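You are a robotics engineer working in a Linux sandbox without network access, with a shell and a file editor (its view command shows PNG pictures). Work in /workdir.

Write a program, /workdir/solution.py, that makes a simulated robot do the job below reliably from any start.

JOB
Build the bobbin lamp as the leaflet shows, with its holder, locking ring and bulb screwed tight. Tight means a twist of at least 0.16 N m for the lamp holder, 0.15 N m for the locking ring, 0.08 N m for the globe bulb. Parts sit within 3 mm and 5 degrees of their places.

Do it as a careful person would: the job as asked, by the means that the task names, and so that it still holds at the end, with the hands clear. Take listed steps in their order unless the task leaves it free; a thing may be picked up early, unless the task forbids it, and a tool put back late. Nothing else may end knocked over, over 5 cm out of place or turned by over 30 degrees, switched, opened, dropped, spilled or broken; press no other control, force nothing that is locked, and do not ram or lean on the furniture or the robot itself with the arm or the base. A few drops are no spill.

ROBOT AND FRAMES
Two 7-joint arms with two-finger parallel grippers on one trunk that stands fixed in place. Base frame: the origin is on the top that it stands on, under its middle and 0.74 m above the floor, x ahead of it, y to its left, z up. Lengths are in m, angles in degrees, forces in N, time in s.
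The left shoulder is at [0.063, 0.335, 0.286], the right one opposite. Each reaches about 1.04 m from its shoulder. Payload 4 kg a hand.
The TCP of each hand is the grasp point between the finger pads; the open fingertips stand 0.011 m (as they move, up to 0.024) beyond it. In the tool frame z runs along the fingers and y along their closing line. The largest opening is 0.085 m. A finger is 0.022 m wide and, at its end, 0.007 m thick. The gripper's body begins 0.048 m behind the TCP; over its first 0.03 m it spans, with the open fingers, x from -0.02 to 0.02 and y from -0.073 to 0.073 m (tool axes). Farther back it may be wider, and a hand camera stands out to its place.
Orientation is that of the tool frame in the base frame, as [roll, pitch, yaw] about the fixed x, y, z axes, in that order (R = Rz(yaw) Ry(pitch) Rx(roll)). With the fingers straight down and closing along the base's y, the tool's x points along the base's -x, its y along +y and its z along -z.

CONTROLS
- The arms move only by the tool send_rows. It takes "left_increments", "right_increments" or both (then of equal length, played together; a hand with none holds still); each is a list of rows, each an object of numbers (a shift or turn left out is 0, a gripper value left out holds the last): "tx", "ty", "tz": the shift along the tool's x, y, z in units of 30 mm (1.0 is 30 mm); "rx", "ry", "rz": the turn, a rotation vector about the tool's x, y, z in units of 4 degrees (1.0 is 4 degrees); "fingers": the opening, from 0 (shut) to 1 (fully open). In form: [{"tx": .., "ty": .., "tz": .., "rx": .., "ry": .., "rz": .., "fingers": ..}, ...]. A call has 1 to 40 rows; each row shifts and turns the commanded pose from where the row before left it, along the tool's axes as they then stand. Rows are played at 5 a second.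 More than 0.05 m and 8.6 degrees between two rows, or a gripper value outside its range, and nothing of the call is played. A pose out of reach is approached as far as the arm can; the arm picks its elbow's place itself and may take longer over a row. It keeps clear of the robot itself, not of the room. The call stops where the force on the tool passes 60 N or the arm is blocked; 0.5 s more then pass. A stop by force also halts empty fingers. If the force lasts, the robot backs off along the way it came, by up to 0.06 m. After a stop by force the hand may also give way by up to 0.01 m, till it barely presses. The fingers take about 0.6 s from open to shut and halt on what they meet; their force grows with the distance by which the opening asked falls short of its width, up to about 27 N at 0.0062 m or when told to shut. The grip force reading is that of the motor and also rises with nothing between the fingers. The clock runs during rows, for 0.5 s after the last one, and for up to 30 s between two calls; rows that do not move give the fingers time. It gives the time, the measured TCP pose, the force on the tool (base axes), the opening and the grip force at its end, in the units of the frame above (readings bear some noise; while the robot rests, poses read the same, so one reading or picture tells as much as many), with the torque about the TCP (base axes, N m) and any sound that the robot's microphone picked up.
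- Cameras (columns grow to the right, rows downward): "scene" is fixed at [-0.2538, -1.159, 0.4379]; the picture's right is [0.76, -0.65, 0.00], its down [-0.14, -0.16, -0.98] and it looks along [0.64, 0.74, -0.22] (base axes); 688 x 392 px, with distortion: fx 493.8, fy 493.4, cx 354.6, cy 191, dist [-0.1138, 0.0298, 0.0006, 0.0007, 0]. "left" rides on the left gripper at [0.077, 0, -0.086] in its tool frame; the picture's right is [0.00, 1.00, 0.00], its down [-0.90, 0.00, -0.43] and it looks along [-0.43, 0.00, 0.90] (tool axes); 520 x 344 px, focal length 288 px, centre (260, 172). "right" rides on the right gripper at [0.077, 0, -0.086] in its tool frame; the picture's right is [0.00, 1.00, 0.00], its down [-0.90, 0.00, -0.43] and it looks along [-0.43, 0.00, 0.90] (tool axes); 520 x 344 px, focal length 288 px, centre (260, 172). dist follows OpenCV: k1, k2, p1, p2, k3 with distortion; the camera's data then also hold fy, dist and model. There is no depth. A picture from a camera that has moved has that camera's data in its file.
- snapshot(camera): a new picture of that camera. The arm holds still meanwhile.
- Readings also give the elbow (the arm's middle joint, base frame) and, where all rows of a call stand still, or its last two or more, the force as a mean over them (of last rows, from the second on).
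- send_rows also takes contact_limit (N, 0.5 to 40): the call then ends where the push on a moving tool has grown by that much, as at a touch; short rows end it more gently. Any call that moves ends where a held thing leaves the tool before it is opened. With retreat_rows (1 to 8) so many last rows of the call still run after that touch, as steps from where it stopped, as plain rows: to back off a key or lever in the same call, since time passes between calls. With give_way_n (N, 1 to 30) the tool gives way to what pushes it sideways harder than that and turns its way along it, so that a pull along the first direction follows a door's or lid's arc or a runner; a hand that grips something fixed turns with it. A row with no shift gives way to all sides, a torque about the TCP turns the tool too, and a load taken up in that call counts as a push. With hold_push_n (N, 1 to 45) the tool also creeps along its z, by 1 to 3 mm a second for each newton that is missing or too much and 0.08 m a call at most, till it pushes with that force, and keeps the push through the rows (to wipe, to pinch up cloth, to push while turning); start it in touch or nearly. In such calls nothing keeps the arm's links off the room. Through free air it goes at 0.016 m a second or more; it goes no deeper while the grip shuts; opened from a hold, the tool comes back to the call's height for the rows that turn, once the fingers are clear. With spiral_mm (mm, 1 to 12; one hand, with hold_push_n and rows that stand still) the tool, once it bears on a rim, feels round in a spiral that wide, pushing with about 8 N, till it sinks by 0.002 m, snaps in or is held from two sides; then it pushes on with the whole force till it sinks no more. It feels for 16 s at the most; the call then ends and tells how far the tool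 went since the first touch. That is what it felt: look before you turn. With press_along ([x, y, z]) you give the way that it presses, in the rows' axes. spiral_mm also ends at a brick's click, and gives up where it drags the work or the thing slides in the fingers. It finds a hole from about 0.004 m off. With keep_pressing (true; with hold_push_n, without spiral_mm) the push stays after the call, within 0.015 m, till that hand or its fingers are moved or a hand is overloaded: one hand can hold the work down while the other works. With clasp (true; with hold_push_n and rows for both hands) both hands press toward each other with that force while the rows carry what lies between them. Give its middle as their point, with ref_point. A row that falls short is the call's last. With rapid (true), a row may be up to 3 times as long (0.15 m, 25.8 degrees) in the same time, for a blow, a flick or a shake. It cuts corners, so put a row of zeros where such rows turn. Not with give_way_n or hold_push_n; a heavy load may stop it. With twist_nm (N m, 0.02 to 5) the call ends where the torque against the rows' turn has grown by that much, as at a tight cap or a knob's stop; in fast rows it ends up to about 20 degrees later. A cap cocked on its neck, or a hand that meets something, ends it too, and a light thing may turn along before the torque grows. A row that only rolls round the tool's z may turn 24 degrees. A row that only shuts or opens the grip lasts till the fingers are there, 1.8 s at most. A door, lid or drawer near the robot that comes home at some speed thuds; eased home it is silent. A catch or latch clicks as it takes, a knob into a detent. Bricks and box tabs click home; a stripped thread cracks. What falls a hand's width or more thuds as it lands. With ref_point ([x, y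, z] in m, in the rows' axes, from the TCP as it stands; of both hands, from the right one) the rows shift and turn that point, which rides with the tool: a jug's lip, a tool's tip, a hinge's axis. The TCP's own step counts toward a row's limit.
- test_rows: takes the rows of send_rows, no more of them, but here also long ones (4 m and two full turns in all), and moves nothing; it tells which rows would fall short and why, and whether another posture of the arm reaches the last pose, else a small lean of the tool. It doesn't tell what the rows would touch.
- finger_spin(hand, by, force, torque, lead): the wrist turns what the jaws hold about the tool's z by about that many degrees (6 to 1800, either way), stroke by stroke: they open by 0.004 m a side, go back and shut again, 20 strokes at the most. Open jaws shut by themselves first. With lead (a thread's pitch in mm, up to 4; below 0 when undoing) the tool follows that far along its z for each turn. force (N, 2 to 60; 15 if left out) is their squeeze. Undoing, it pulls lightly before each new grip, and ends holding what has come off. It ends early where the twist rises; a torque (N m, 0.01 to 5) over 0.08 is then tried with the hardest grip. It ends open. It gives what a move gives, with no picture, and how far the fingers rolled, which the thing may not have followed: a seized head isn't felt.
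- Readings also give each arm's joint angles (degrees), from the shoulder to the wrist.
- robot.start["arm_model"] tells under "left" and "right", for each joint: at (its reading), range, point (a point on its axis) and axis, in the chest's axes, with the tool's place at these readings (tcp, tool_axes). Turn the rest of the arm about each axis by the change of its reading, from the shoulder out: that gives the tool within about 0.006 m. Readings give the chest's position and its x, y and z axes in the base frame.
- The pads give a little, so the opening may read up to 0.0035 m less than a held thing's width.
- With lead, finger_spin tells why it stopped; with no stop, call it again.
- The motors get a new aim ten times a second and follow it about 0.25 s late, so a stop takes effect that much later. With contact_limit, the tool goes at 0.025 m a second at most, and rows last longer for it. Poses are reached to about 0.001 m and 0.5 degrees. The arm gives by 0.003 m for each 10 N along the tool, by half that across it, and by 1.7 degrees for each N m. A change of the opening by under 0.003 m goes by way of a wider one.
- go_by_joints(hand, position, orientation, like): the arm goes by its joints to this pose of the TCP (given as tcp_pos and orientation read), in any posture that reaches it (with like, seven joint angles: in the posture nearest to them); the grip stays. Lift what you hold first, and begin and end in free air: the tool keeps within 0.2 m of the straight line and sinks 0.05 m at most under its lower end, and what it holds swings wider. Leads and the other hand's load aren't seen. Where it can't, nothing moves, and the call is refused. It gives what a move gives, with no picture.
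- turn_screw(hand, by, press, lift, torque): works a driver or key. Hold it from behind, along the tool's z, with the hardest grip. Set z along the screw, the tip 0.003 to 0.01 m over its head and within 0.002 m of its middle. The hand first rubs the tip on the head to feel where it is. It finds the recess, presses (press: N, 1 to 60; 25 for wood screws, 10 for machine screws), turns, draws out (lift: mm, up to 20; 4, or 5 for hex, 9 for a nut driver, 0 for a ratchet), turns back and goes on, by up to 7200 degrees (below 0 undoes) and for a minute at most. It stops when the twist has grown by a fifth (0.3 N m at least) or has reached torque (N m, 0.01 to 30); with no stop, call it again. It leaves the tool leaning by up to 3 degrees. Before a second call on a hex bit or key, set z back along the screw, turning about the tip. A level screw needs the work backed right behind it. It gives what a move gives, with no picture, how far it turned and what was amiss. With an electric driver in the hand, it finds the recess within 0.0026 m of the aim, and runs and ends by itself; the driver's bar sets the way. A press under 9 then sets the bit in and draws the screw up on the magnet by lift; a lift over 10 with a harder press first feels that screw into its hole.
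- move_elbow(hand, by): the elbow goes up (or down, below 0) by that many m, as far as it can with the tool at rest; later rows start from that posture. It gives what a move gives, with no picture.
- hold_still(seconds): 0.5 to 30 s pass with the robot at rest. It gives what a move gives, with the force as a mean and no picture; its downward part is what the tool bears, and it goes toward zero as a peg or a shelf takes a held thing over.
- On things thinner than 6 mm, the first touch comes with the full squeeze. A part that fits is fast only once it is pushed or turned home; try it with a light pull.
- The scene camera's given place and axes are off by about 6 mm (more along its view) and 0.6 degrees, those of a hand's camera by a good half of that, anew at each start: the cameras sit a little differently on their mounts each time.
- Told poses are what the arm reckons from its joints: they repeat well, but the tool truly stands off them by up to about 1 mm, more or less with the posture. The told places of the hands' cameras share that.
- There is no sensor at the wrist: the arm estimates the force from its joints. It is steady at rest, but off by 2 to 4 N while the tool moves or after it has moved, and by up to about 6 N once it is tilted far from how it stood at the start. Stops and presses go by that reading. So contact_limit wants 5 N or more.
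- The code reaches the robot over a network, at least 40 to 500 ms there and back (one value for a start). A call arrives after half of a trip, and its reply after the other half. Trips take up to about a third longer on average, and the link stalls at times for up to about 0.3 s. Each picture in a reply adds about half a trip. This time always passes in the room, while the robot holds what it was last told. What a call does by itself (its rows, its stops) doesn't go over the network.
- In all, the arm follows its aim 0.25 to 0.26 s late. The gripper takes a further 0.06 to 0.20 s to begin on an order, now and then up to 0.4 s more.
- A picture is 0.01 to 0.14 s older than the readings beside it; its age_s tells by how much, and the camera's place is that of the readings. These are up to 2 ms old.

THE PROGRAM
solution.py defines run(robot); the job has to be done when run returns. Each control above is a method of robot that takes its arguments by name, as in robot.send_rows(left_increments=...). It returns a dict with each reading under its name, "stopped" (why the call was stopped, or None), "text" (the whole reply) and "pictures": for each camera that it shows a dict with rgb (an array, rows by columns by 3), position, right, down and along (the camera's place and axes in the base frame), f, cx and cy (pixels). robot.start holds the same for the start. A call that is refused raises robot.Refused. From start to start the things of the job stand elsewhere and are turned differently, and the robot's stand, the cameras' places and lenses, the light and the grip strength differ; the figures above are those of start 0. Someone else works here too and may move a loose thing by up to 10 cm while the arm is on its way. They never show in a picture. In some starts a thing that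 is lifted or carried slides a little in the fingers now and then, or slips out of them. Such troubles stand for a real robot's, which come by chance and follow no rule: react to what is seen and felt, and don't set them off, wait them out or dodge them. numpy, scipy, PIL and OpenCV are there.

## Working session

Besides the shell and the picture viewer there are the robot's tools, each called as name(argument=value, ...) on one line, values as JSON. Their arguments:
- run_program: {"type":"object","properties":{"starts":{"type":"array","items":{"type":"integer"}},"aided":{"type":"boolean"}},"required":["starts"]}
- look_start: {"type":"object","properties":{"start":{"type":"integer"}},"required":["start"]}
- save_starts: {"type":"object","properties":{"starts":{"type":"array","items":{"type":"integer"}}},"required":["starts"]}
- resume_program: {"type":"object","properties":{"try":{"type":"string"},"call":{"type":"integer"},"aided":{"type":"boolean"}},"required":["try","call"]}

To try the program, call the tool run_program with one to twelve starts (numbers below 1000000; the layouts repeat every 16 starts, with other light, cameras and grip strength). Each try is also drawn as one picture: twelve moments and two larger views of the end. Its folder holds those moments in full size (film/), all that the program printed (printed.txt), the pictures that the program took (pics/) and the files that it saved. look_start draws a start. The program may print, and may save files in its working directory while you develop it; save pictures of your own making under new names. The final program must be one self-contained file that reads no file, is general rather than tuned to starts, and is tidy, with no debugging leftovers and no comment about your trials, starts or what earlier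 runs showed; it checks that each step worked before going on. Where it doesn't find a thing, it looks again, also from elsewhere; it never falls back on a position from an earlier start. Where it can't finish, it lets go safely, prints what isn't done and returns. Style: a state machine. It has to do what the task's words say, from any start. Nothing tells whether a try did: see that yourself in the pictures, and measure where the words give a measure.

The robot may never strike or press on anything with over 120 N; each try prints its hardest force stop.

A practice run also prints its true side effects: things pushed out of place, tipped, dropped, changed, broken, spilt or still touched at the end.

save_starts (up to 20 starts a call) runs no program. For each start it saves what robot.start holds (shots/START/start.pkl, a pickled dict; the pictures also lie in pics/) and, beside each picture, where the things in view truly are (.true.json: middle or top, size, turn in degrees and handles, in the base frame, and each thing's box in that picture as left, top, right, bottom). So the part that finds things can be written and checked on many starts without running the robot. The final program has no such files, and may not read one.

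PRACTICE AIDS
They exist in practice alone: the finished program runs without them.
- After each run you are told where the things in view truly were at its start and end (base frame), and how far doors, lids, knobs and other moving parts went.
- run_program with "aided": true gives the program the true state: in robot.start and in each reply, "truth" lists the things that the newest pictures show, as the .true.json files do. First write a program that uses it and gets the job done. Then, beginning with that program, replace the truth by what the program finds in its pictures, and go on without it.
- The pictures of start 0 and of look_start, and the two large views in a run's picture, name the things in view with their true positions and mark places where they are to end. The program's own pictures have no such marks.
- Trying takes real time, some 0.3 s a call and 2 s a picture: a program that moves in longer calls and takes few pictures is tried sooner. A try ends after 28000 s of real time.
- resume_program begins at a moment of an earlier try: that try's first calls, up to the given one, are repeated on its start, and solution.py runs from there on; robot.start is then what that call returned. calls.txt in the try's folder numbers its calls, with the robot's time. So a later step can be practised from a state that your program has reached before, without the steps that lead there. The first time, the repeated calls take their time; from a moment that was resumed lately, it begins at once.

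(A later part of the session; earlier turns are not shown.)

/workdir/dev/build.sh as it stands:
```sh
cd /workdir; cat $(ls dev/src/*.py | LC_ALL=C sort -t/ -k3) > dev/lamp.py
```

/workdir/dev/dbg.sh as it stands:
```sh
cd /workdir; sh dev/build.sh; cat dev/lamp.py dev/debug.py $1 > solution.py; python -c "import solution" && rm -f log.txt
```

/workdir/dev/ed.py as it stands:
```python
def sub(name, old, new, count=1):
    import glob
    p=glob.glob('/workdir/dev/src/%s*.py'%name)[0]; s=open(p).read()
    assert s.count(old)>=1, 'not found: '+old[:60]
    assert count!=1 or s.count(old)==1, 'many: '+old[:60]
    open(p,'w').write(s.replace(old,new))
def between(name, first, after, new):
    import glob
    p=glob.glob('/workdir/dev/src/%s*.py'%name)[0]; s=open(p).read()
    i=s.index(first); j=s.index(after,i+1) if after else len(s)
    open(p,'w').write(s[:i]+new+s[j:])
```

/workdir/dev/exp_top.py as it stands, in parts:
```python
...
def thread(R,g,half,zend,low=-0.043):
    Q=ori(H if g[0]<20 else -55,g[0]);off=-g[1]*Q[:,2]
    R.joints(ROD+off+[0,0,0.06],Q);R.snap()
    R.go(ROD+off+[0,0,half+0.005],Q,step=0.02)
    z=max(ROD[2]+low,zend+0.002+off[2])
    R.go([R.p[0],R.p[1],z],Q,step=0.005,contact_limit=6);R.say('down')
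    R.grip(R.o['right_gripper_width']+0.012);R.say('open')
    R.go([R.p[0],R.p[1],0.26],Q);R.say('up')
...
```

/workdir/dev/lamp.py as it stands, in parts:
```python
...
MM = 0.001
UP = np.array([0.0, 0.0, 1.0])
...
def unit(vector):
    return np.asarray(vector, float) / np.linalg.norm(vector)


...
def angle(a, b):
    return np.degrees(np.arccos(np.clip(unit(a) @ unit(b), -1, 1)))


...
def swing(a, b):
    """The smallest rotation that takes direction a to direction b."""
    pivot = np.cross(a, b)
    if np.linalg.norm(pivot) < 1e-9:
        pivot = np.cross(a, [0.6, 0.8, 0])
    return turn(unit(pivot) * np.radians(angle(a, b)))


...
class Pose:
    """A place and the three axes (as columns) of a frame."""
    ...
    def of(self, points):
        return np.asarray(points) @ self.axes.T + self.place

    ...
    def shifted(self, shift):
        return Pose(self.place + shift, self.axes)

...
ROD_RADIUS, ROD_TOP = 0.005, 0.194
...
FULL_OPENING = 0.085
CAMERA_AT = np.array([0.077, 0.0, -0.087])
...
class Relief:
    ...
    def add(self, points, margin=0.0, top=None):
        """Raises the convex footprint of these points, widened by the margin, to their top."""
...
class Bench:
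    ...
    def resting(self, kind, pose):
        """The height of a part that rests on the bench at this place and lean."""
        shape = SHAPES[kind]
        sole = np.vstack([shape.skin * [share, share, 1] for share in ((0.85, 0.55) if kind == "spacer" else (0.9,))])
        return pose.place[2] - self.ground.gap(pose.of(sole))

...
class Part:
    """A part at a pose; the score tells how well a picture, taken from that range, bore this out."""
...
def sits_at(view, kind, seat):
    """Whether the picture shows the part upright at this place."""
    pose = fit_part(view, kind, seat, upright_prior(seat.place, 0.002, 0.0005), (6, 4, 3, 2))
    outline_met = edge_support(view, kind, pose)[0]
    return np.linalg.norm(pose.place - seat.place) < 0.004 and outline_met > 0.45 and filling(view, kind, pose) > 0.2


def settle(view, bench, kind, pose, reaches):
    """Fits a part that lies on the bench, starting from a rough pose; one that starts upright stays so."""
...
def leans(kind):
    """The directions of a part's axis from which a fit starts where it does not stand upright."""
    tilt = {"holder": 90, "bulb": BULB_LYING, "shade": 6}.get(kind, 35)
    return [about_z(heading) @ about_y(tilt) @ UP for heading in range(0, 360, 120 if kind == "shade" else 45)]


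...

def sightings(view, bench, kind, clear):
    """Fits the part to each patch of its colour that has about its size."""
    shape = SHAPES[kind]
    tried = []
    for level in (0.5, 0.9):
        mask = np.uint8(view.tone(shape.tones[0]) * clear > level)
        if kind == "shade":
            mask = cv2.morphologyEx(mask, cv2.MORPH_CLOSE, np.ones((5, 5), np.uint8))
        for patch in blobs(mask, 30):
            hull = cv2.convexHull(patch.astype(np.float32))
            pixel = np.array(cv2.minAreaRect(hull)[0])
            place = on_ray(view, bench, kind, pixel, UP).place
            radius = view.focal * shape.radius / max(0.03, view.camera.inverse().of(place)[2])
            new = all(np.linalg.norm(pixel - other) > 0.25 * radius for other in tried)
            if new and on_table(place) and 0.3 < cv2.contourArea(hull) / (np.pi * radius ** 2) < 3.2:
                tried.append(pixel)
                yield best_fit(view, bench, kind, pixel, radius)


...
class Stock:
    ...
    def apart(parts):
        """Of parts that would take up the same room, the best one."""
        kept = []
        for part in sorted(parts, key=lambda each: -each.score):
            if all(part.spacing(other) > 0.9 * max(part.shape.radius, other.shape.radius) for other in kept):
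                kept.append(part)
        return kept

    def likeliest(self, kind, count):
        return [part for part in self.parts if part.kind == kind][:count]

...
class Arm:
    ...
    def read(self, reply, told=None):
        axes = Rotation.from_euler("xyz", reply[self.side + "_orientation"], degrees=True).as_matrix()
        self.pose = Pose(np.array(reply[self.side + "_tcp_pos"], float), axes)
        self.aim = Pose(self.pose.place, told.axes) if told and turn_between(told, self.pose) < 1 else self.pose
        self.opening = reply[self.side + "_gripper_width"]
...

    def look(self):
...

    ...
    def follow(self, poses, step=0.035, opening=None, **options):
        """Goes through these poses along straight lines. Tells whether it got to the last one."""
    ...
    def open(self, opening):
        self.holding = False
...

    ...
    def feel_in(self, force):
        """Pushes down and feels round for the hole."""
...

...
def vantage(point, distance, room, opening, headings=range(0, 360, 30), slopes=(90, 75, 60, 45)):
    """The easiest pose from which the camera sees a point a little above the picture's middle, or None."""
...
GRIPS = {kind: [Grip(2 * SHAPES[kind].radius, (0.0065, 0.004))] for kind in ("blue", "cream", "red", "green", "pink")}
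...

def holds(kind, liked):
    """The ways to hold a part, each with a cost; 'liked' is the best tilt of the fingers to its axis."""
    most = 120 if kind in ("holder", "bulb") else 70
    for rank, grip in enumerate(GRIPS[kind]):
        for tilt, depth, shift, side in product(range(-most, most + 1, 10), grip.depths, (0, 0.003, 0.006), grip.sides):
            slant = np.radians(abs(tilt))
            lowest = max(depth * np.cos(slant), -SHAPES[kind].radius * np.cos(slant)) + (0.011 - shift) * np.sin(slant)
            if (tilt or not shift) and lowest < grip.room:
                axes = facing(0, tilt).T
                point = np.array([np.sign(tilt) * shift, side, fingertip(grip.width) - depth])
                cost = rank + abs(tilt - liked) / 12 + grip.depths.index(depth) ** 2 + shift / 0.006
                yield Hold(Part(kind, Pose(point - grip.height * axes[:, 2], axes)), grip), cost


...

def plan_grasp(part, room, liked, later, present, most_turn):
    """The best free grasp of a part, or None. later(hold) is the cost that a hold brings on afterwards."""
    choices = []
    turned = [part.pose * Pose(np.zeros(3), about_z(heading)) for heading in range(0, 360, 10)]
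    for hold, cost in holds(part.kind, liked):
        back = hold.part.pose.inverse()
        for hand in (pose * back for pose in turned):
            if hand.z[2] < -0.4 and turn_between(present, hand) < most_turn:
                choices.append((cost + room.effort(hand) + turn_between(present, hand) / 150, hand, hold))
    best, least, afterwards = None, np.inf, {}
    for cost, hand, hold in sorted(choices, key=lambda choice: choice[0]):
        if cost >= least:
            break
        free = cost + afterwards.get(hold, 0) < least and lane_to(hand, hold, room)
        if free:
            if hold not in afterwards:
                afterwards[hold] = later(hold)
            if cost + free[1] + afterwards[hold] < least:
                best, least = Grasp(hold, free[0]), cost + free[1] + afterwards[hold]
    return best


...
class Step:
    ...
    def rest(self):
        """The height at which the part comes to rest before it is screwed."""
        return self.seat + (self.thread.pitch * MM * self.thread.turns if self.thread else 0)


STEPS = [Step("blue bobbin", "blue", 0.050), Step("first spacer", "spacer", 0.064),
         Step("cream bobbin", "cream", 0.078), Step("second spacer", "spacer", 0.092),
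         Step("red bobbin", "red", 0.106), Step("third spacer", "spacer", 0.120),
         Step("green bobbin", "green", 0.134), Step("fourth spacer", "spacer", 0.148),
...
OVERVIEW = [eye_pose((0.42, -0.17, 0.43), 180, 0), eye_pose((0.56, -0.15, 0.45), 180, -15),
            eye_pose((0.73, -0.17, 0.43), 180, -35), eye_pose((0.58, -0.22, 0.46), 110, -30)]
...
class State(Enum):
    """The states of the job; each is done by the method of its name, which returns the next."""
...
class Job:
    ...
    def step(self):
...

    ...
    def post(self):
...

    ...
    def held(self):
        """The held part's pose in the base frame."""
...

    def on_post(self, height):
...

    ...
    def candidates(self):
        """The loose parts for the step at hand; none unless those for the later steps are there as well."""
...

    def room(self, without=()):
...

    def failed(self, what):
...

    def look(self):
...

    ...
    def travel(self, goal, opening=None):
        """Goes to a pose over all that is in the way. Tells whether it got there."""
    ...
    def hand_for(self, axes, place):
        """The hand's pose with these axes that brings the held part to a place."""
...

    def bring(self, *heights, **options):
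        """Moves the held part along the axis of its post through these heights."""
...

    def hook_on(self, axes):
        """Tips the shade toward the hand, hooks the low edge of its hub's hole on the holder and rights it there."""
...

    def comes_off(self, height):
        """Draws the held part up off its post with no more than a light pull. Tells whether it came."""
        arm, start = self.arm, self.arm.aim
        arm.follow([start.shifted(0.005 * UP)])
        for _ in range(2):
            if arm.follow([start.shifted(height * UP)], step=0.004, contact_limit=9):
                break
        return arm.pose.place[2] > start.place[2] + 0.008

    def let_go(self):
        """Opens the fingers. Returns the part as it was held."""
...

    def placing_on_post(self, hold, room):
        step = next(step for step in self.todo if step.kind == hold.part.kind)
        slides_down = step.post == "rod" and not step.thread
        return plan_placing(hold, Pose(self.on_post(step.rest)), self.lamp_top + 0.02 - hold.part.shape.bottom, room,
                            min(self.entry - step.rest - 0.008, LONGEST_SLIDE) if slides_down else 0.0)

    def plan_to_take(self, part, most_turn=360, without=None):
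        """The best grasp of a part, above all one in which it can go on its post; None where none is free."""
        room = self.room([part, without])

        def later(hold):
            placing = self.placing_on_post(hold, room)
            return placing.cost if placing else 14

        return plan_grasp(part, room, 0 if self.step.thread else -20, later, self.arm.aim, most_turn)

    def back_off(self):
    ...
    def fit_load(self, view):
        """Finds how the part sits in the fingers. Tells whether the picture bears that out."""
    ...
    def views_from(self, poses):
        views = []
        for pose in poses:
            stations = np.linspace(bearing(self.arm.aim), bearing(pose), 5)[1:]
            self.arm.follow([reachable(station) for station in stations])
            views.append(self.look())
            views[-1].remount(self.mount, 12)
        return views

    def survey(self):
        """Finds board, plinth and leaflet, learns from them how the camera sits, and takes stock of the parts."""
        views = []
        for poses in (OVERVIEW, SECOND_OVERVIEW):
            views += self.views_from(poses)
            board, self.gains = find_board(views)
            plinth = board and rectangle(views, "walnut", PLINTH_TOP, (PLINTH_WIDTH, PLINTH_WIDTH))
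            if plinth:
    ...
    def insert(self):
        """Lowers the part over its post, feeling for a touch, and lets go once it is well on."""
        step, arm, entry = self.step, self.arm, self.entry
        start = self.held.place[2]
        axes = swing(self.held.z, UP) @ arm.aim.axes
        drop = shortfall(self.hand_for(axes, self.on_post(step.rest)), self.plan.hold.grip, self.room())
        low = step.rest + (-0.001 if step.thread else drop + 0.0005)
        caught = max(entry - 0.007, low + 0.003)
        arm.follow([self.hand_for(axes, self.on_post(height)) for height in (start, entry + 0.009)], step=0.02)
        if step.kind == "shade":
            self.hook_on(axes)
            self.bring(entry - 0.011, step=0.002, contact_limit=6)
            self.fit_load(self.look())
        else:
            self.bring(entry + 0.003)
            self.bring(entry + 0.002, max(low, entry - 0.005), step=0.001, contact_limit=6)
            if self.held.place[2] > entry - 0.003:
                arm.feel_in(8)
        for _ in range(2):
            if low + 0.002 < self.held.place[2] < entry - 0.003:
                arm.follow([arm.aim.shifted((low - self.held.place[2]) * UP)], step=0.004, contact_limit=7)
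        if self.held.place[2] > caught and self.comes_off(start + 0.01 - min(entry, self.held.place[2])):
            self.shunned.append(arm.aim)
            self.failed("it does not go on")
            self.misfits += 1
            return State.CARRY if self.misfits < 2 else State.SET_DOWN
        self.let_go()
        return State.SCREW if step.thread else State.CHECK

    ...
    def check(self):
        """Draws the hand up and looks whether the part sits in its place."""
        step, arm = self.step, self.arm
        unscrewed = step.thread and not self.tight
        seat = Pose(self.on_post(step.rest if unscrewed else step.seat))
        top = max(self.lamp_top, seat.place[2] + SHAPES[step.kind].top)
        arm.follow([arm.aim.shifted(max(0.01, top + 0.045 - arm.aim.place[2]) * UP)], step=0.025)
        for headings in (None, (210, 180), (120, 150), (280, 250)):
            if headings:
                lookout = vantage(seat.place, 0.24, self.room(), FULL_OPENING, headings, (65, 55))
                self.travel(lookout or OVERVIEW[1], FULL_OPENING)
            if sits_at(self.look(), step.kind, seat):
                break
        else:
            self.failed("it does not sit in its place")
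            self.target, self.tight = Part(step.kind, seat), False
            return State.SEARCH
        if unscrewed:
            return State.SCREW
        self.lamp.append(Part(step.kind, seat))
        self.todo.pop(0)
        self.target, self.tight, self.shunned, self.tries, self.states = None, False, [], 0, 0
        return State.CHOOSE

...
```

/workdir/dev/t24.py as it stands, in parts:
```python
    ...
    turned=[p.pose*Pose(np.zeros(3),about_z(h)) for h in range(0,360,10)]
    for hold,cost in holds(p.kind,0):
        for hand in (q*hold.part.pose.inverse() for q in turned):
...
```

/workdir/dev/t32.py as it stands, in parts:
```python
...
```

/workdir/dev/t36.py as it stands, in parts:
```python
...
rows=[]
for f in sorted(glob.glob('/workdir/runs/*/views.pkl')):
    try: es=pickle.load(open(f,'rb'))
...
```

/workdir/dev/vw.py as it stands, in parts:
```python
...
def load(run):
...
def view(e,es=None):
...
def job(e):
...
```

```bash
cd /workdir/dev && cp -r src /tmp/src_038 && python - <<'E'
from ed import *
# narrow grips
sub('h_','''def holds(kind, liked):
    """The ways to hold a part, each with a cost; 'liked' is the best tilt of the fingers to its axis."""
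    most = 120 if kind in ("holder", "bulb") else 70
    for rank, grip in enumerate(GRIPS[kind]):''','''def holds(kind, grips, liked):
    """The ways to hold a part, each with a cost; 'liked' is the best tilt of the fingers to its axis."""
    most = 120 if kind in ("holder", "bulb") else 70
    for rank, grip in enumerate(grips):''')
sub('h_','def plan_grasp(part, room, liked, later, present, most_turn):','def plan_grasp(part, ways, room, later, present, most_turn):')
sub('h_','"""The best free grasp of a part, or None. later(hold) is the cost that a hold brings on afterwards."""','"""The best free grasp of a part in one of these ways, or None. later(hold) is what a hold costs afterwards."""')
sub('h_','for hold, cost in holds(part.kind, liked):','for hold, cost in ways:')
sub('i_','''        return plan_grasp(part, room, 0 if self.step.thread else -20, later, self.arm.aim, most_turn)
''','''        for narrowing in (1, 0.42):
            grips = [replace(grip, play=narrowing * grip.play) for grip in GRIPS[part.kind]]
            ways = holds(part.kind, grips, 0 if self.step.thread else -20)
            plan = plan_grasp(part, ways, room, later, self.arm.aim, most_turn)
            if plan:
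                return plan
        return None
''')
# steps
sub('i_','''        return self.seat + (self.thread.pitch * MM * self.thread.turns if self.thread else 0)
''','''        return self.seat + (self.thread.pitch * MM * self.thread.turns if self.thread else 0)

    @property
    def slides_down(self):
        return self.post == "rod" and not self.thread
''')
sub('i_','''        slides_down = step.post == "rod" and not step.thread
''','')
sub('i_','LONGEST_SLIDE) if slides_down else 0.0)','LONGEST_SLIDE) if step.slides_down else 0.0)')
# insertion
sub('i_','''    def comes_off(self, height):''','''    def feel_on(self, low):
        """Lowers the held part over the top of its post, feeling round after a touch. Tells whether it kept to it."""
        arm, entry = self.arm, self.entry
        for last in (False, True):
            self.bring(entry + 0.005)
            self.bring(entry + 0.004, max(low, entry - 0.005), step=0.001, contact_limit=6)
            early = self.held.place[2] - entry
            if last or early < 0.0016 or not self.comes_off(0.013):
                break
            # It hangs lower than its fit said, and so farther along the camera's line of sight.
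            sight = unit(self.held.place - arm.pose.of(CAMERA_AT))
            shift = early * np.r_[sight[:2] / max(-sight[2], 0.5), -1]
            self.load = replace(self.load, pose=self.load.pose.shifted(shift @ arm.pose.axes))
            self.bring(entry + 0.011)
        if self.held.place[2] > entry - 0.003:
            arm.feel_in(8)
        return np.linalg.norm((self.held.place - self.post.pose.place)[:2]) < 0.0058

    def comes_off(self, height):''')
between('i_','''        arm.follow([self.hand_for(axes, self.on_post(height)) for height in (start, entry + 0.009)], step=0.02)''','''        self.let_go()
        return State.SCREW''','''        arm.follow([self.hand_for(axes, self.on_post(height)) for height in (start, entry + 0.011)], step=0.02)
        if step.kind == "shade":
            self.hook_on(axes)
            self.bring(entry - 0.011, step=0.002, contact_limit=6)
            self.fit_load(self.look())
        in_line = step.kind == "shade" or self.feel_on(low)
        for _ in range(2):
            if in_line and low + 0.002 < self.held.place[2] < entry - 0.003:
                arm.follow([arm.aim.shifted((low - self.held.place[2]) * UP)], step=0.004, contact_limit=7)
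        is_on = in_line and self.held.place[2] <= caught
        if not is_on and self.comes_off(start + 0.01 - min(entry, self.held.place[2])):
            self.shunned.append(arm.aim)
            self.failed("it does not go on")
            self.misfits += 1
            return State.SET_DOWN if step.slides_down or self.misfits > 1 else State.CARRY
''')
# perched parts
sub('e_','''        """The height of a part that rests on the bench at this place and lean."""
''','''        """The height of a part that rests on the bench at this place and lean; one up on the lamp stays there."""
        if pose.place[2] > ROD_TOP - 0.01:
            return pose.place[2]
''')
sub('f_','''def sightings(view, bench, kind, clear):''','''def perched(view, bench, kind, place):
    """The best fit of a part that may have caught on the top of its post, at about this place."""
    tried = [settle(view, bench, kind, Pose(place, swing(UP, axis)), (10, 10, 4, 3, 2)) for axis in [UP] + leans(kind)]
    return max(tried, key=lambda part: part.score)


def sightings(view, bench, kind, clear):''')
between('i_','''        for headings in (None, (210, 180), (120, 150), (280, 250)):''','''        if unscrewed:''','''        views = []
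        for headings in (None, (210, 180), (120, 150), (280, 250)):
            if headings:
                lookout = vantage(seat.place, 0.24, self.room(), FULL_OPENING, headings, (65, 55))
                self.travel(lookout or OVERVIEW[1], FULL_OPENING)
            views.append(self.look())
            if sits_at(views[-1], step.kind, seat):
                break
        else:
            self.failed("it does not sit in its place")
            self.target, self.tight = Part(step.kind, seat), False
            if step.slides_down or step.kind == "ring":
                self.stock.add([perched(view, self.bench, step.kind, self.on_post(self.entry)) for view in views])
            return State.CHOOSE if any(map(self.target.same, self.candidates())) else State.SEARCH
''')
sub('f_','''    def likeliest(self, kind, count):''','''    def add(self, fits):
        """Takes in a part that most of these fits bear out."""
        if np.median([part.score for part in fits]) > self.FAIR:
            self.parts = self.apart(self.parts + [max(fits, key=lambda part: part.score)])

    def likeliest(self, kind, count):''')
E
sh build.sh && cat > t39.py <<'E'
from vw import *
from t36 import true
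E
cat > t39.py <<'E'
from vw import *
import re
for f in sorted(glob.glob('/workdir/runs/*/log.txt')):
    ns=[int(x) for x in re.findall(r'#(\d+) sits False',open(f).read())]
    try: es=pickle.load(open(f.replace('log.txt','views.pkl'),'rb'))
    except Exception: continue
    for e in es:
        if e['state']!='check' or not(e['n'] in ns or f.split('/')[-2]=='038_start2015'): continue
        try: v=view(e);J=job(e)
        except Exception: continue
        if not(J.step.slides_down or J.step.kind=='ring'): continue
        p=perched(v,J.bench,J.step.kind,J.on_post(J.entry))
        ts=[t for t in e['truth'] or [] if np.linalg.norm(np.array(t['centre'])-p.pose.place)<.012]
        print(f.split('/')[-2],e['n'],p.kind,e['n'] in ns,'s%.2f'%p.score,(p.pose.place*1e3).round(1),'tilt%.0f'%angle(p.pose.z,UP),[(t['centre'],t['tilt']) for t in ts])
E
python t39.py
```

```text
022_start29 36 blue True s0.01 [ 578.1 -137.1  205.5] tilt16 []
025_start45 35 blue True s0.00 [ 587.  -160.5  205.4] tilt40 []
031_start237 36 blue True s0.00 [ 581.1 -146.3  204.4] tilt38 []
038_start2013 35 blue True s0.00 [ 584.9 -161.4  204.1] tilt42 []
038_start2015 40 blue False s0.07 [ 574.5 -151.5  188.1] tilt42 []
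038_start2015 58 spacer False s0.36 [ 512.4 -169.1   48.8] tilt63 []
038_start2015 76 cream False s0.00 [ 591.2 -150.1  217.1] tilt45 []
038_start2015 94 spacer False s0.36 [ 517.6 -168.9   51.1] tilt65 []
038_start2015 112 red False s0.00 [ 575.7 -150.8  200.1] tilt0 []
038_start2015 144 spacer False s0.14 [ 575.3 -151.6  193.3] tilt82 []
038_start2015 162 green False s0.01 [ 584.3 -150.8  201. ] tilt12 []
038_start2015 180 spacer False s0.14 [ 575.6 -151.1  193.1] tilt80 []
038_start2015 212 pink False s0.30 [ 582.2 -155.9   56.7] tilt59 [([0.58, -0.152, 0.05], 0), ([0.579, -0.151, 0.064], 0)]
038_start2015 244 collar False s0.11 [ 580.3 -152.9  184.7] tilt45 [([0.58, -0.152, 0.177], 0)]
038_start2015 342 ring False s0.56 [ 579.3 -151.3  226.7] tilt36 [([0.58, -0.151, 0.226], 0)]
038_start2018 233 pink True s0.00 [ 582.6 -152.7  205.7] tilt0 []
038_start2018 235 pink True s0.00 [ 575.4 -151.2  204.1] tilt0 []
038_start2018 237 pink True s0.00 [ 575.  -153.8  203.8] tilt0 []
038_start2018 239 pink True s0.00 [ 580.3 -154.3  203.8] tilt0 []
038_start2023 121 spacer True s0.69 [ 577.3 -152.8  190.9] tilt31 [([0.579, -0.152, 0.192], 31)]
038_start2023 123 spacer True s0.58 [ 576.2 -153.6  190.4] tilt30 [([0.579, -0.152, 0.192], 31)]
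038_start2023 125 spacer True s0.61 [ 576.4 -151.3  190.5] tilt30 [([0.579, -0.152, 0.192], 31)]
038_start2023 127 spacer True s0.53 [ 577.6 -154.9  190.1] tilt30 [([0.579, -0.152, 0.192], 31)]
```

```bash
cd /workdir/dev && python - <<'E'
from ed import *
sub('e_','if pose.place[2] > ROD_TOP - 0.01:','if pose.place[2] > ROD_TOP - 0.04:')
sub('f_','''    return max(tried, key=lambda part: part.score)


def sightings''','''    near = [part for part in tried if np.linalg.norm(part.pose.place - place) < 0.012]
    return max(near, key=lambda part: part.score, default=Part(kind, Pose(place), 0.0))


def sightings''')
E
sed -i 's/holds(p.kind,0)/holds(p.kind,GRIPS[p.kind],0)/' t32.py t24.py
sh build.sh && python t39.py | awk '{print $1,$2,$3,$5}' | tr '\n' ';'; cat > /tmp/body.py <<'E'
def body(J):
    J.misfits=0
    state=State.CHECK;n=len(J.todo)
    J.load=None;J.arm.holding=False
    while len(J.todo)==n and state is not State.END:
        try: state=getattr(J,state.name.lower())()
        except Slipped: state=State.RECOVER
E
python mkres.py 038:2023 121 /tmp/body.py; sed -n '116,122p' ../runs/038_start2023/calls.txt
```

```text
022_start29 36 blue s0.01;025_start45 35 blue s0.00;031_start237 36 blue s0.00;038_start2013 35 blue s0.00;038_start2015 40 blue s0.05;038_start2015 58 spacer s0.07;038_start2015 76 cream s0.00;038_start2015 94 spacer s0.09;038_start2015 112 red s0.00;038_start2015 144 spacer s0.14;038_start2015 162 green s0.01;038_start2015 180 spacer s0.14;038_start2015 212 pink s0.16;038_start2015 244 collar s0.10;038_start2015 342 ring s0.16;038_start2018 233 pink s0.00;038_start2018 235 pink s0.00;038_start2018 237 pink s0.00;038_start2018 239 pink s0.00;038_start2023 121 spacer s0.69;038_start2023 123 spacer s0.58;038_start2023 125 spacer s0.61;038_start2023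 127 spacer s0.55;116 240.3 s send_rows
117 240.6 s snapshot
118 242.7 s send_rows
119 244.1 s send_rows
120 245.1 s send_rows
121 245.3 s snapshot
122 247.7 s send_rows
```

resume_program(try="038_start2023", call=119, aided=true)

```text
start 2023: the program ran to its end; ended at 294 s after 26 calls; force stops 0; side effects: none; picture: runs/039_start2023/film.png
truly, at the start (base frame, m): wooden bobbin middle [0.472, -0.023, 0.019], turned 28.0 degrees; brass spacer middle [0.45, -0.276, 0.024], turned 0.0 degrees; wooden bobbin middle [0.286, -0.339, 0.019], turned 78.0 degrees; brass spacer middle [0.39, -0.276, 0.024], turned 0.0 degrees; wooden bobbin middle [0.434, -0.34, 0.018], turned 148.0 degrees; brass spacer middle [0.33, -0.276, 0.024], turned 0.0 degrees; wooden bobbin middle [0.699, -0.105, 0.022], turned -171.0 degrees; brass spacer middle [0.27, -0.276, 0.024], turned 0.0 degrees; wooden bobbin middle [0.192, -0.201, 0.022], turned -140.0 degrees; neck collar middle [0.307, -0.045, 0.018], turned -112.0 degrees; leaf shade middle [0.941, -0.196, 0.061], turned -41.0 degrees; lamp holder middle [0.409, -0.132, 0.041], turned -88.0 degrees; locking ring middle [0.513, -0.258, 0.018], turned -134.0 degrees; globe bulb middle [0.623, -0.021, 0.038], turned 32.0 degrees; lamp leaflet middle [0.635, 0.154, 0.133], turned -2.0 degrees
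truly, at the end (base frame, m): wooden bobbin middle [0.58, -0.152, 0.05], turned 24.0 degrees; brass spacer middle [0.581, -0.151, 0.064], turned 42.0 degrees; wooden bobbin middle [0.58, -0.151, 0.078], turned -158.0 degrees; brass spacer middle [0.581, -0.152, 0.092], turned 16.0 degrees; wooden bobbin middle [0.434, -0.34, 0.018], turned 148.0 degrees; brass spacer middle [0.33, -0.276, 0.024], turned 0.0 degrees; wooden bobbin middle [0.699, -0.105, 0.022], turned -171.0 degrees; brass spacer middle [0.27, -0.276, 0.024], turned 0.0 degrees; wooden bobbin middle [0.192, -0.201, 0.022], turned -140.0 degrees; neck collar middle [0.307, -0.045, 0.018], turned -112.0 degrees; leaf shade middle [0.941, -0.196, 0.061], turned -41.0 degrees; lamp holder middle [0.409, -0.132, 0.041], turned -88.0 degrees; locking ring middle [0.513, -0.258, 0.018], turned -134.0 degrees; globe bulb middle [0.623, -0.021, 0.038], turned 32.0 degrees; lamp plinth middle [0.58, -0.151, 0.103], turned 0.0 degrees; lamp board middle [0.58, -0.181, 0.015], turned 0.0 degrees
second spacer: it does not sit in its place
real 85 s, clock 294
```

```bash
cd /workdir && cut -c1-220 runs/039_start2023/log.txt | sed 's/q ([^)]*)//'
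cd dev; cat > /tmp/body.py <<'E'
def body(J):
    J.misfits=0
    state=State.CARRY;n=len(J.todo)
    while len(J.todo)==n and state is not State.END:
        try: state=getattr(J,state.name.lower())()
        except Slipped: state=State.RECOVER
E
python mkres.py 038:2018 215 /tmp/body.py
```

```text
    0 CHECK spacer #0 
  245    #2 sits False (1.6,0.9,0.0) o0.08 v1.00 f0.11
  248    #4 sits False (2.2,1.5,-0.0) o0.06 v1.00 f0.10
  252    #6 sits False (2.0,-1.5,-0.0) o0.08 v1.00 f0.10
  258    #8 sits False (0.4,3.2,-0.1) o0.06 v1.00 f0.10
  258   !! FAILED it does not sit in its place
  258 CHOOSE spacer #8 
  258 APPROACH spacer #8 
  258    plan a-0 roll-9 held(0.0,0.0,19.4) way(0.0,0.0,1.0)
  263    #10 seen True (577,-152,189) s0.76 err(-1.6,0.2,-3.5) tilt 24/31
  263 CLOSE_IN spacer #10 
  263    plan a-0 roll-9 held(0.0,0.0,19.4) way(0.0,0.0,1.0)
  266    #12 seen True (578,-152,191) s0.76 err(-1.1,-0.3,-1.5) tilt 30/31
  266    plan a-0 roll-9 held(0.0,0.0,19.4) way(0.0,0.0,1.0)
  270 GRASP spacer #13 
  272    shut w27.5 off (-1.0,0.4,0.1)
  275 CARRY spacer #17 
  277    #19 load True s0.69 (-0.1,-0.6,19.5) a-1 err(-1.7,-0.8,-0.4) tilt 0/2 w27.5
  277    post (579.9,-151.5) err(-0.1,-0.5)
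  277 INSERT spacer #19 
  280    #21 bring (-0.8,-0.7,0.0) to 203.0 F (0.6,0.3,0.9)
  284    #22 send_rows (578.9,-151.7,215.3) F (-0.5,2.2,2.2) w27.5  stopped in row 12: TOUCH 
  284    #22 bring (-0.3,0.7,2.8) to 193.0 F (-0.5,2.2,2.2)
  290    #23 send_rows (577.7,-151.9,146.0) F (-1.3,1.3,1.7) w27.5  the right tool went since the first touch: [-0.0014, 0.0, -0.0694] stopped in row 3: it sank and bears again, or is held from two
  290    open at (-1.0,0.2,126.5) F (-1.3,1.3,1.7)
  292 CHECK spacer #24 
  294    #26 sits True (0.2,-0.6,0.0) o0.74 v1.00 f0.74
```

resume_program(try="038_start2018", call=213, aided=true)

```text
start 2018: the program ran to its end; ended at 433 s after 14 calls; force stops 0; side effects: none; picture: runs/040_start2018/film.png
truly, at the start (base frame, m): wooden bobbin middle [0.401, -0.36, 0.01], turned -118.0 degrees; brass spacer middle [0.45, -0.276, 0.024], turned 0.0 degrees; wooden bobbin middle [0.267, -0.36, 0.01], turned -143.0 degrees; brass spacer middle [0.39, -0.276, 0.024], turned 0.0 degrees; wooden bobbin middle [0.577, -0.017, 0.016], turned 144.0 degrees; brass spacer middle [0.33, -0.276, 0.024], turned 0.0 degrees; wooden bobbin middle [0.509, -0.294, 0.022], turned -142.0 degrees; brass spacer middle [0.27, -0.276, 0.024], turned 0.0 degrees; wooden bobbin middle [0.195, -0.319, 0.022], turned 120.0 degrees; neck collar middle [0.252, -0.2, 0.018], turned -120.0 degrees; leaf shade middle [0.972, -0.144, 0.061], turned -110.0 degrees; lamp holder middle [0.645, -0.052, 0.041], turned 178.0 degrees; locking ring middle [0.603, -0.337, 0.016], turned 22.0 degrees; globe bulb middle [0.756, -0.363, 0.038], turned 67.0 degrees; lamp leaflet middle [0.532, 0.193, 0.133], turned -6.0 degrees; lamp plinth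 middle [0.58, -0.151, 0.103], turned 0.0 degrees
truly, at the end (base frame, m): wooden bobbin middle [0.58, -0.152, 0.05], turned 127.0 degrees; brass spacer middle [0.58, -0.153, 0.064], turned 36.0 degrees; wooden bobbin middle [0.58, -0.153, 0.078], turned -114.0 degrees; brass spacer middle [0.58, -0.152, 0.092], turned -12.0 degrees; wooden bobbin middle [0.579, -0.152, 0.106], turned 108.0 degrees; brass spacer middle [0.58, -0.152, 0.119], turned 8.0 degrees; wooden bobbin middle [0.58, -0.152, 0.133], turned -135.0 degrees; brass spacer middle [0.58, -0.152, 0.147], turned -4.0 degrees; wooden bobbin middle [0.58, -0.152, 0.161], turned 66.0 degrees; neck collar middle [0.252, -0.2, 0.018], turned -120.0 degrees; leaf shade middle [0.972, -0.144, 0.061], turned -110.0 degrees; lamp holder middle [0.645, -0.052, 0.041], turned 178.0 degrees; locking ring middle [0.603, -0.337, 0.016], turned 22.0 degrees; globe bulb middle [0.756, -0.363, 0.038], turned 67.0 degrees; lamp plinth middle [0.58, -0.152, 0.103], turned 0.0 degrees; lamp board middle [0.58, -0.181, 0.015], turned 0.0 degrees
real 52 s, clock 433
```

```bash
cd /workdir && cut -c1-260 runs/040_start2018/log.txt | sed 's/q ([^)]*)//'
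```

```text
    0 CARRY pink #0 
  417    #2 load True s0.74 (5.0,0.0,12.8) a34 err(3.6,-3.5,3.3) tilt 4/1 w37.7
  417    post (580.2,-152.3) err(0.2,-0.3)
  417 INSERT pink #2 
  419    #4 bring (-0.4,-0.8,0.2) to 209.0 F (-1.0,0.5,2.2)
  421    #5 send_rows (581.0,-153.0,219.4) F (-0.8,-0.6,1.3) w37.7  stopped in row 9: TOUCH 
  421    #5 bring (-0.5,0.6,7.0) to 199.0 F (-0.8,-0.6,1.3)
  424    #8 bring (-0.4,0.0,-0.3) to 215.0 F (0.7,0.1,0.5)
  425    #9 bring (-0.3,-0.1,0.1) to 209.0 F (0.2,-0.8,0.7)
  428    #10 bring (0.4,-0.7,0.0) to 199.0 F (-0.9,-0.6,-0.9)
  430    open at (0.6,-1.2,162.7) F (0.3,-0.4,-0.2)
  432 CHECK pink #12 
  433    #14 sits True (-0.0,-0.0,0.4) o0.77 v1.00 f1.00
```

```bash
cd /workdir && sh dev/build.sh && cp dev/lamp.py solution.py && cp dev/lamp.py dev/lamp_041.py && awk 'length>120{print FILENAME": "FNR}' solution.py; python -m pyflakes solution.py 2>&1 | head; python -c "import ast;ast.parse(open('solution.py').read())"; wc -l solution.py; grep -n "open(\|pickle\|truth" solution.py | head; diff -r /tmp/src_038 dev/src | grep '^>' | head -90
```

```text
python3.13: No module named pyflakes
1877 solution.py
984:    def open(self, opening):
1498:        self.arm.open(self.plan.hold.grip.opening)
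1727:            self.arm.open(grip.opening)
1810:                    arm.open(grip.opening)
>         """The height of a part that rests on the bench at this place and lean; one up on the lamp stays there."""
>         if pose.place[2] > ROD_TOP - 0.04:
>             return pose.place[2]
> def perched(view, bench, kind, place):
>     """The best fit of a part that may have caught on the top of its post, at about this place."""
>     tried = [settle(view, bench, kind, Pose(place, swing(UP, axis)), (10, 10, 4, 3, 2)) for axis in [UP] + leans(kind)]
>     near = [part for part in tried if np.linalg.norm(part.pose.place - place) < 0.012]
>     return max(near, key=lambda part: part.score, default=Part(kind, Pose(place), 0.0))
> 
> 
> 
>     def add(self, fits):
>         """Takes in a part that most of these fits bear out."""
>         if np.median([part.score for part in fits]) > self.FAIR:
>             self.parts = self.apart(self.parts + [max(fits, key=lambda part: part.score)])
> def holds(kind, grips, liked):
>     for rank, grip in enumerate(grips):
> def plan_grasp(part, ways, room, later, present, most_turn):
>     """The best free grasp of a part in one of these ways, or None. later(hold) is what a hold costs afterwards."""
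>     for hold, cost in ways:
>     @property
>     def slides_down(self):
>         return self.post == "rod" and not self.thread
> 
>     def feel_on(self, low):
>         """Lowers the held part over the top of its post, feeling round after a touch. Tells whether it kept to it."""
>         arm, entry = self.arm, self.entry
>         for last in (False, True):
>             self.bring(entry + 0.005)
>             self.bring(entry + 0.004, max(low, entry - 0.005), step=0.001, contact_limit=6)
>             early = self.held.place[2] - entry
>             if last or early < 0.0016 or not self.comes_off(0.013):
>                 break
>             # It hangs lower than its fit said, and so farther along the camera's line of sight.
>             sight = unit(self.held.place - arm.pose.of(CAMERA_AT))
>             shift = early * np.r_[sight[:2] / max(-sight[2], 0.5), -1]
>             self.load = replace(self.load, pose=self.load.pose.shifted(shift @ arm.pose.axes))
>             self.bring(entry + 0.011)
>         if self.held.place[2] > entry - 0.003:
>             arm.feel_in(8)
>         return np.linalg.norm((self.held.place - self.post.pose.place)[:2]) < 0.0058
> 
>                             min(self.entry - step.rest - 0.008, LONGEST_SLIDE) if step.slides_down else 0.0)
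>         for narrowing in (1, 0.42):
>             grips = [replace(grip, play=narrowing * grip.play) for grip in GRIPS[part.kind]]
>             ways = holds(part.kind, grips, 0 if self.step.thread else -20)
>             plan = plan_grasp(part, ways, room, later, self.arm.aim, most_turn)
>             if plan:
>                 return plan
>         return None
>         arm.follow([self.hand_for(axes, self.on_post(height)) for height in (start, entry + 0.011)], step=0.02)
>         in_line = step.kind == "shade" or self.feel_on(low)
>             if in_line and low + 0.002 < self.held.place[2] < entry - 0.003:
>         is_on = in_line and self.held.place[2] <= caught
>         if not is_on and self.comes_off(start + 0.01 - min(entry, self.held.place[2])):
>             return State.SET_DOWN if step.slides_down or self.misfits > 1 else State.CARRY
>         views = []
>             views.append(self.look())
>             if sits_at(views[-1], step.kind, seat):
>             if step.slides_down or step.kind == "ring":
>                 self.stock.add([perched(view, self.bench, step.kind, self.on_post(self.entry)) for view in views])
>             return State.CHOOSE if any(map(self.target.same, self.candidates())) else State.SEARCH
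```

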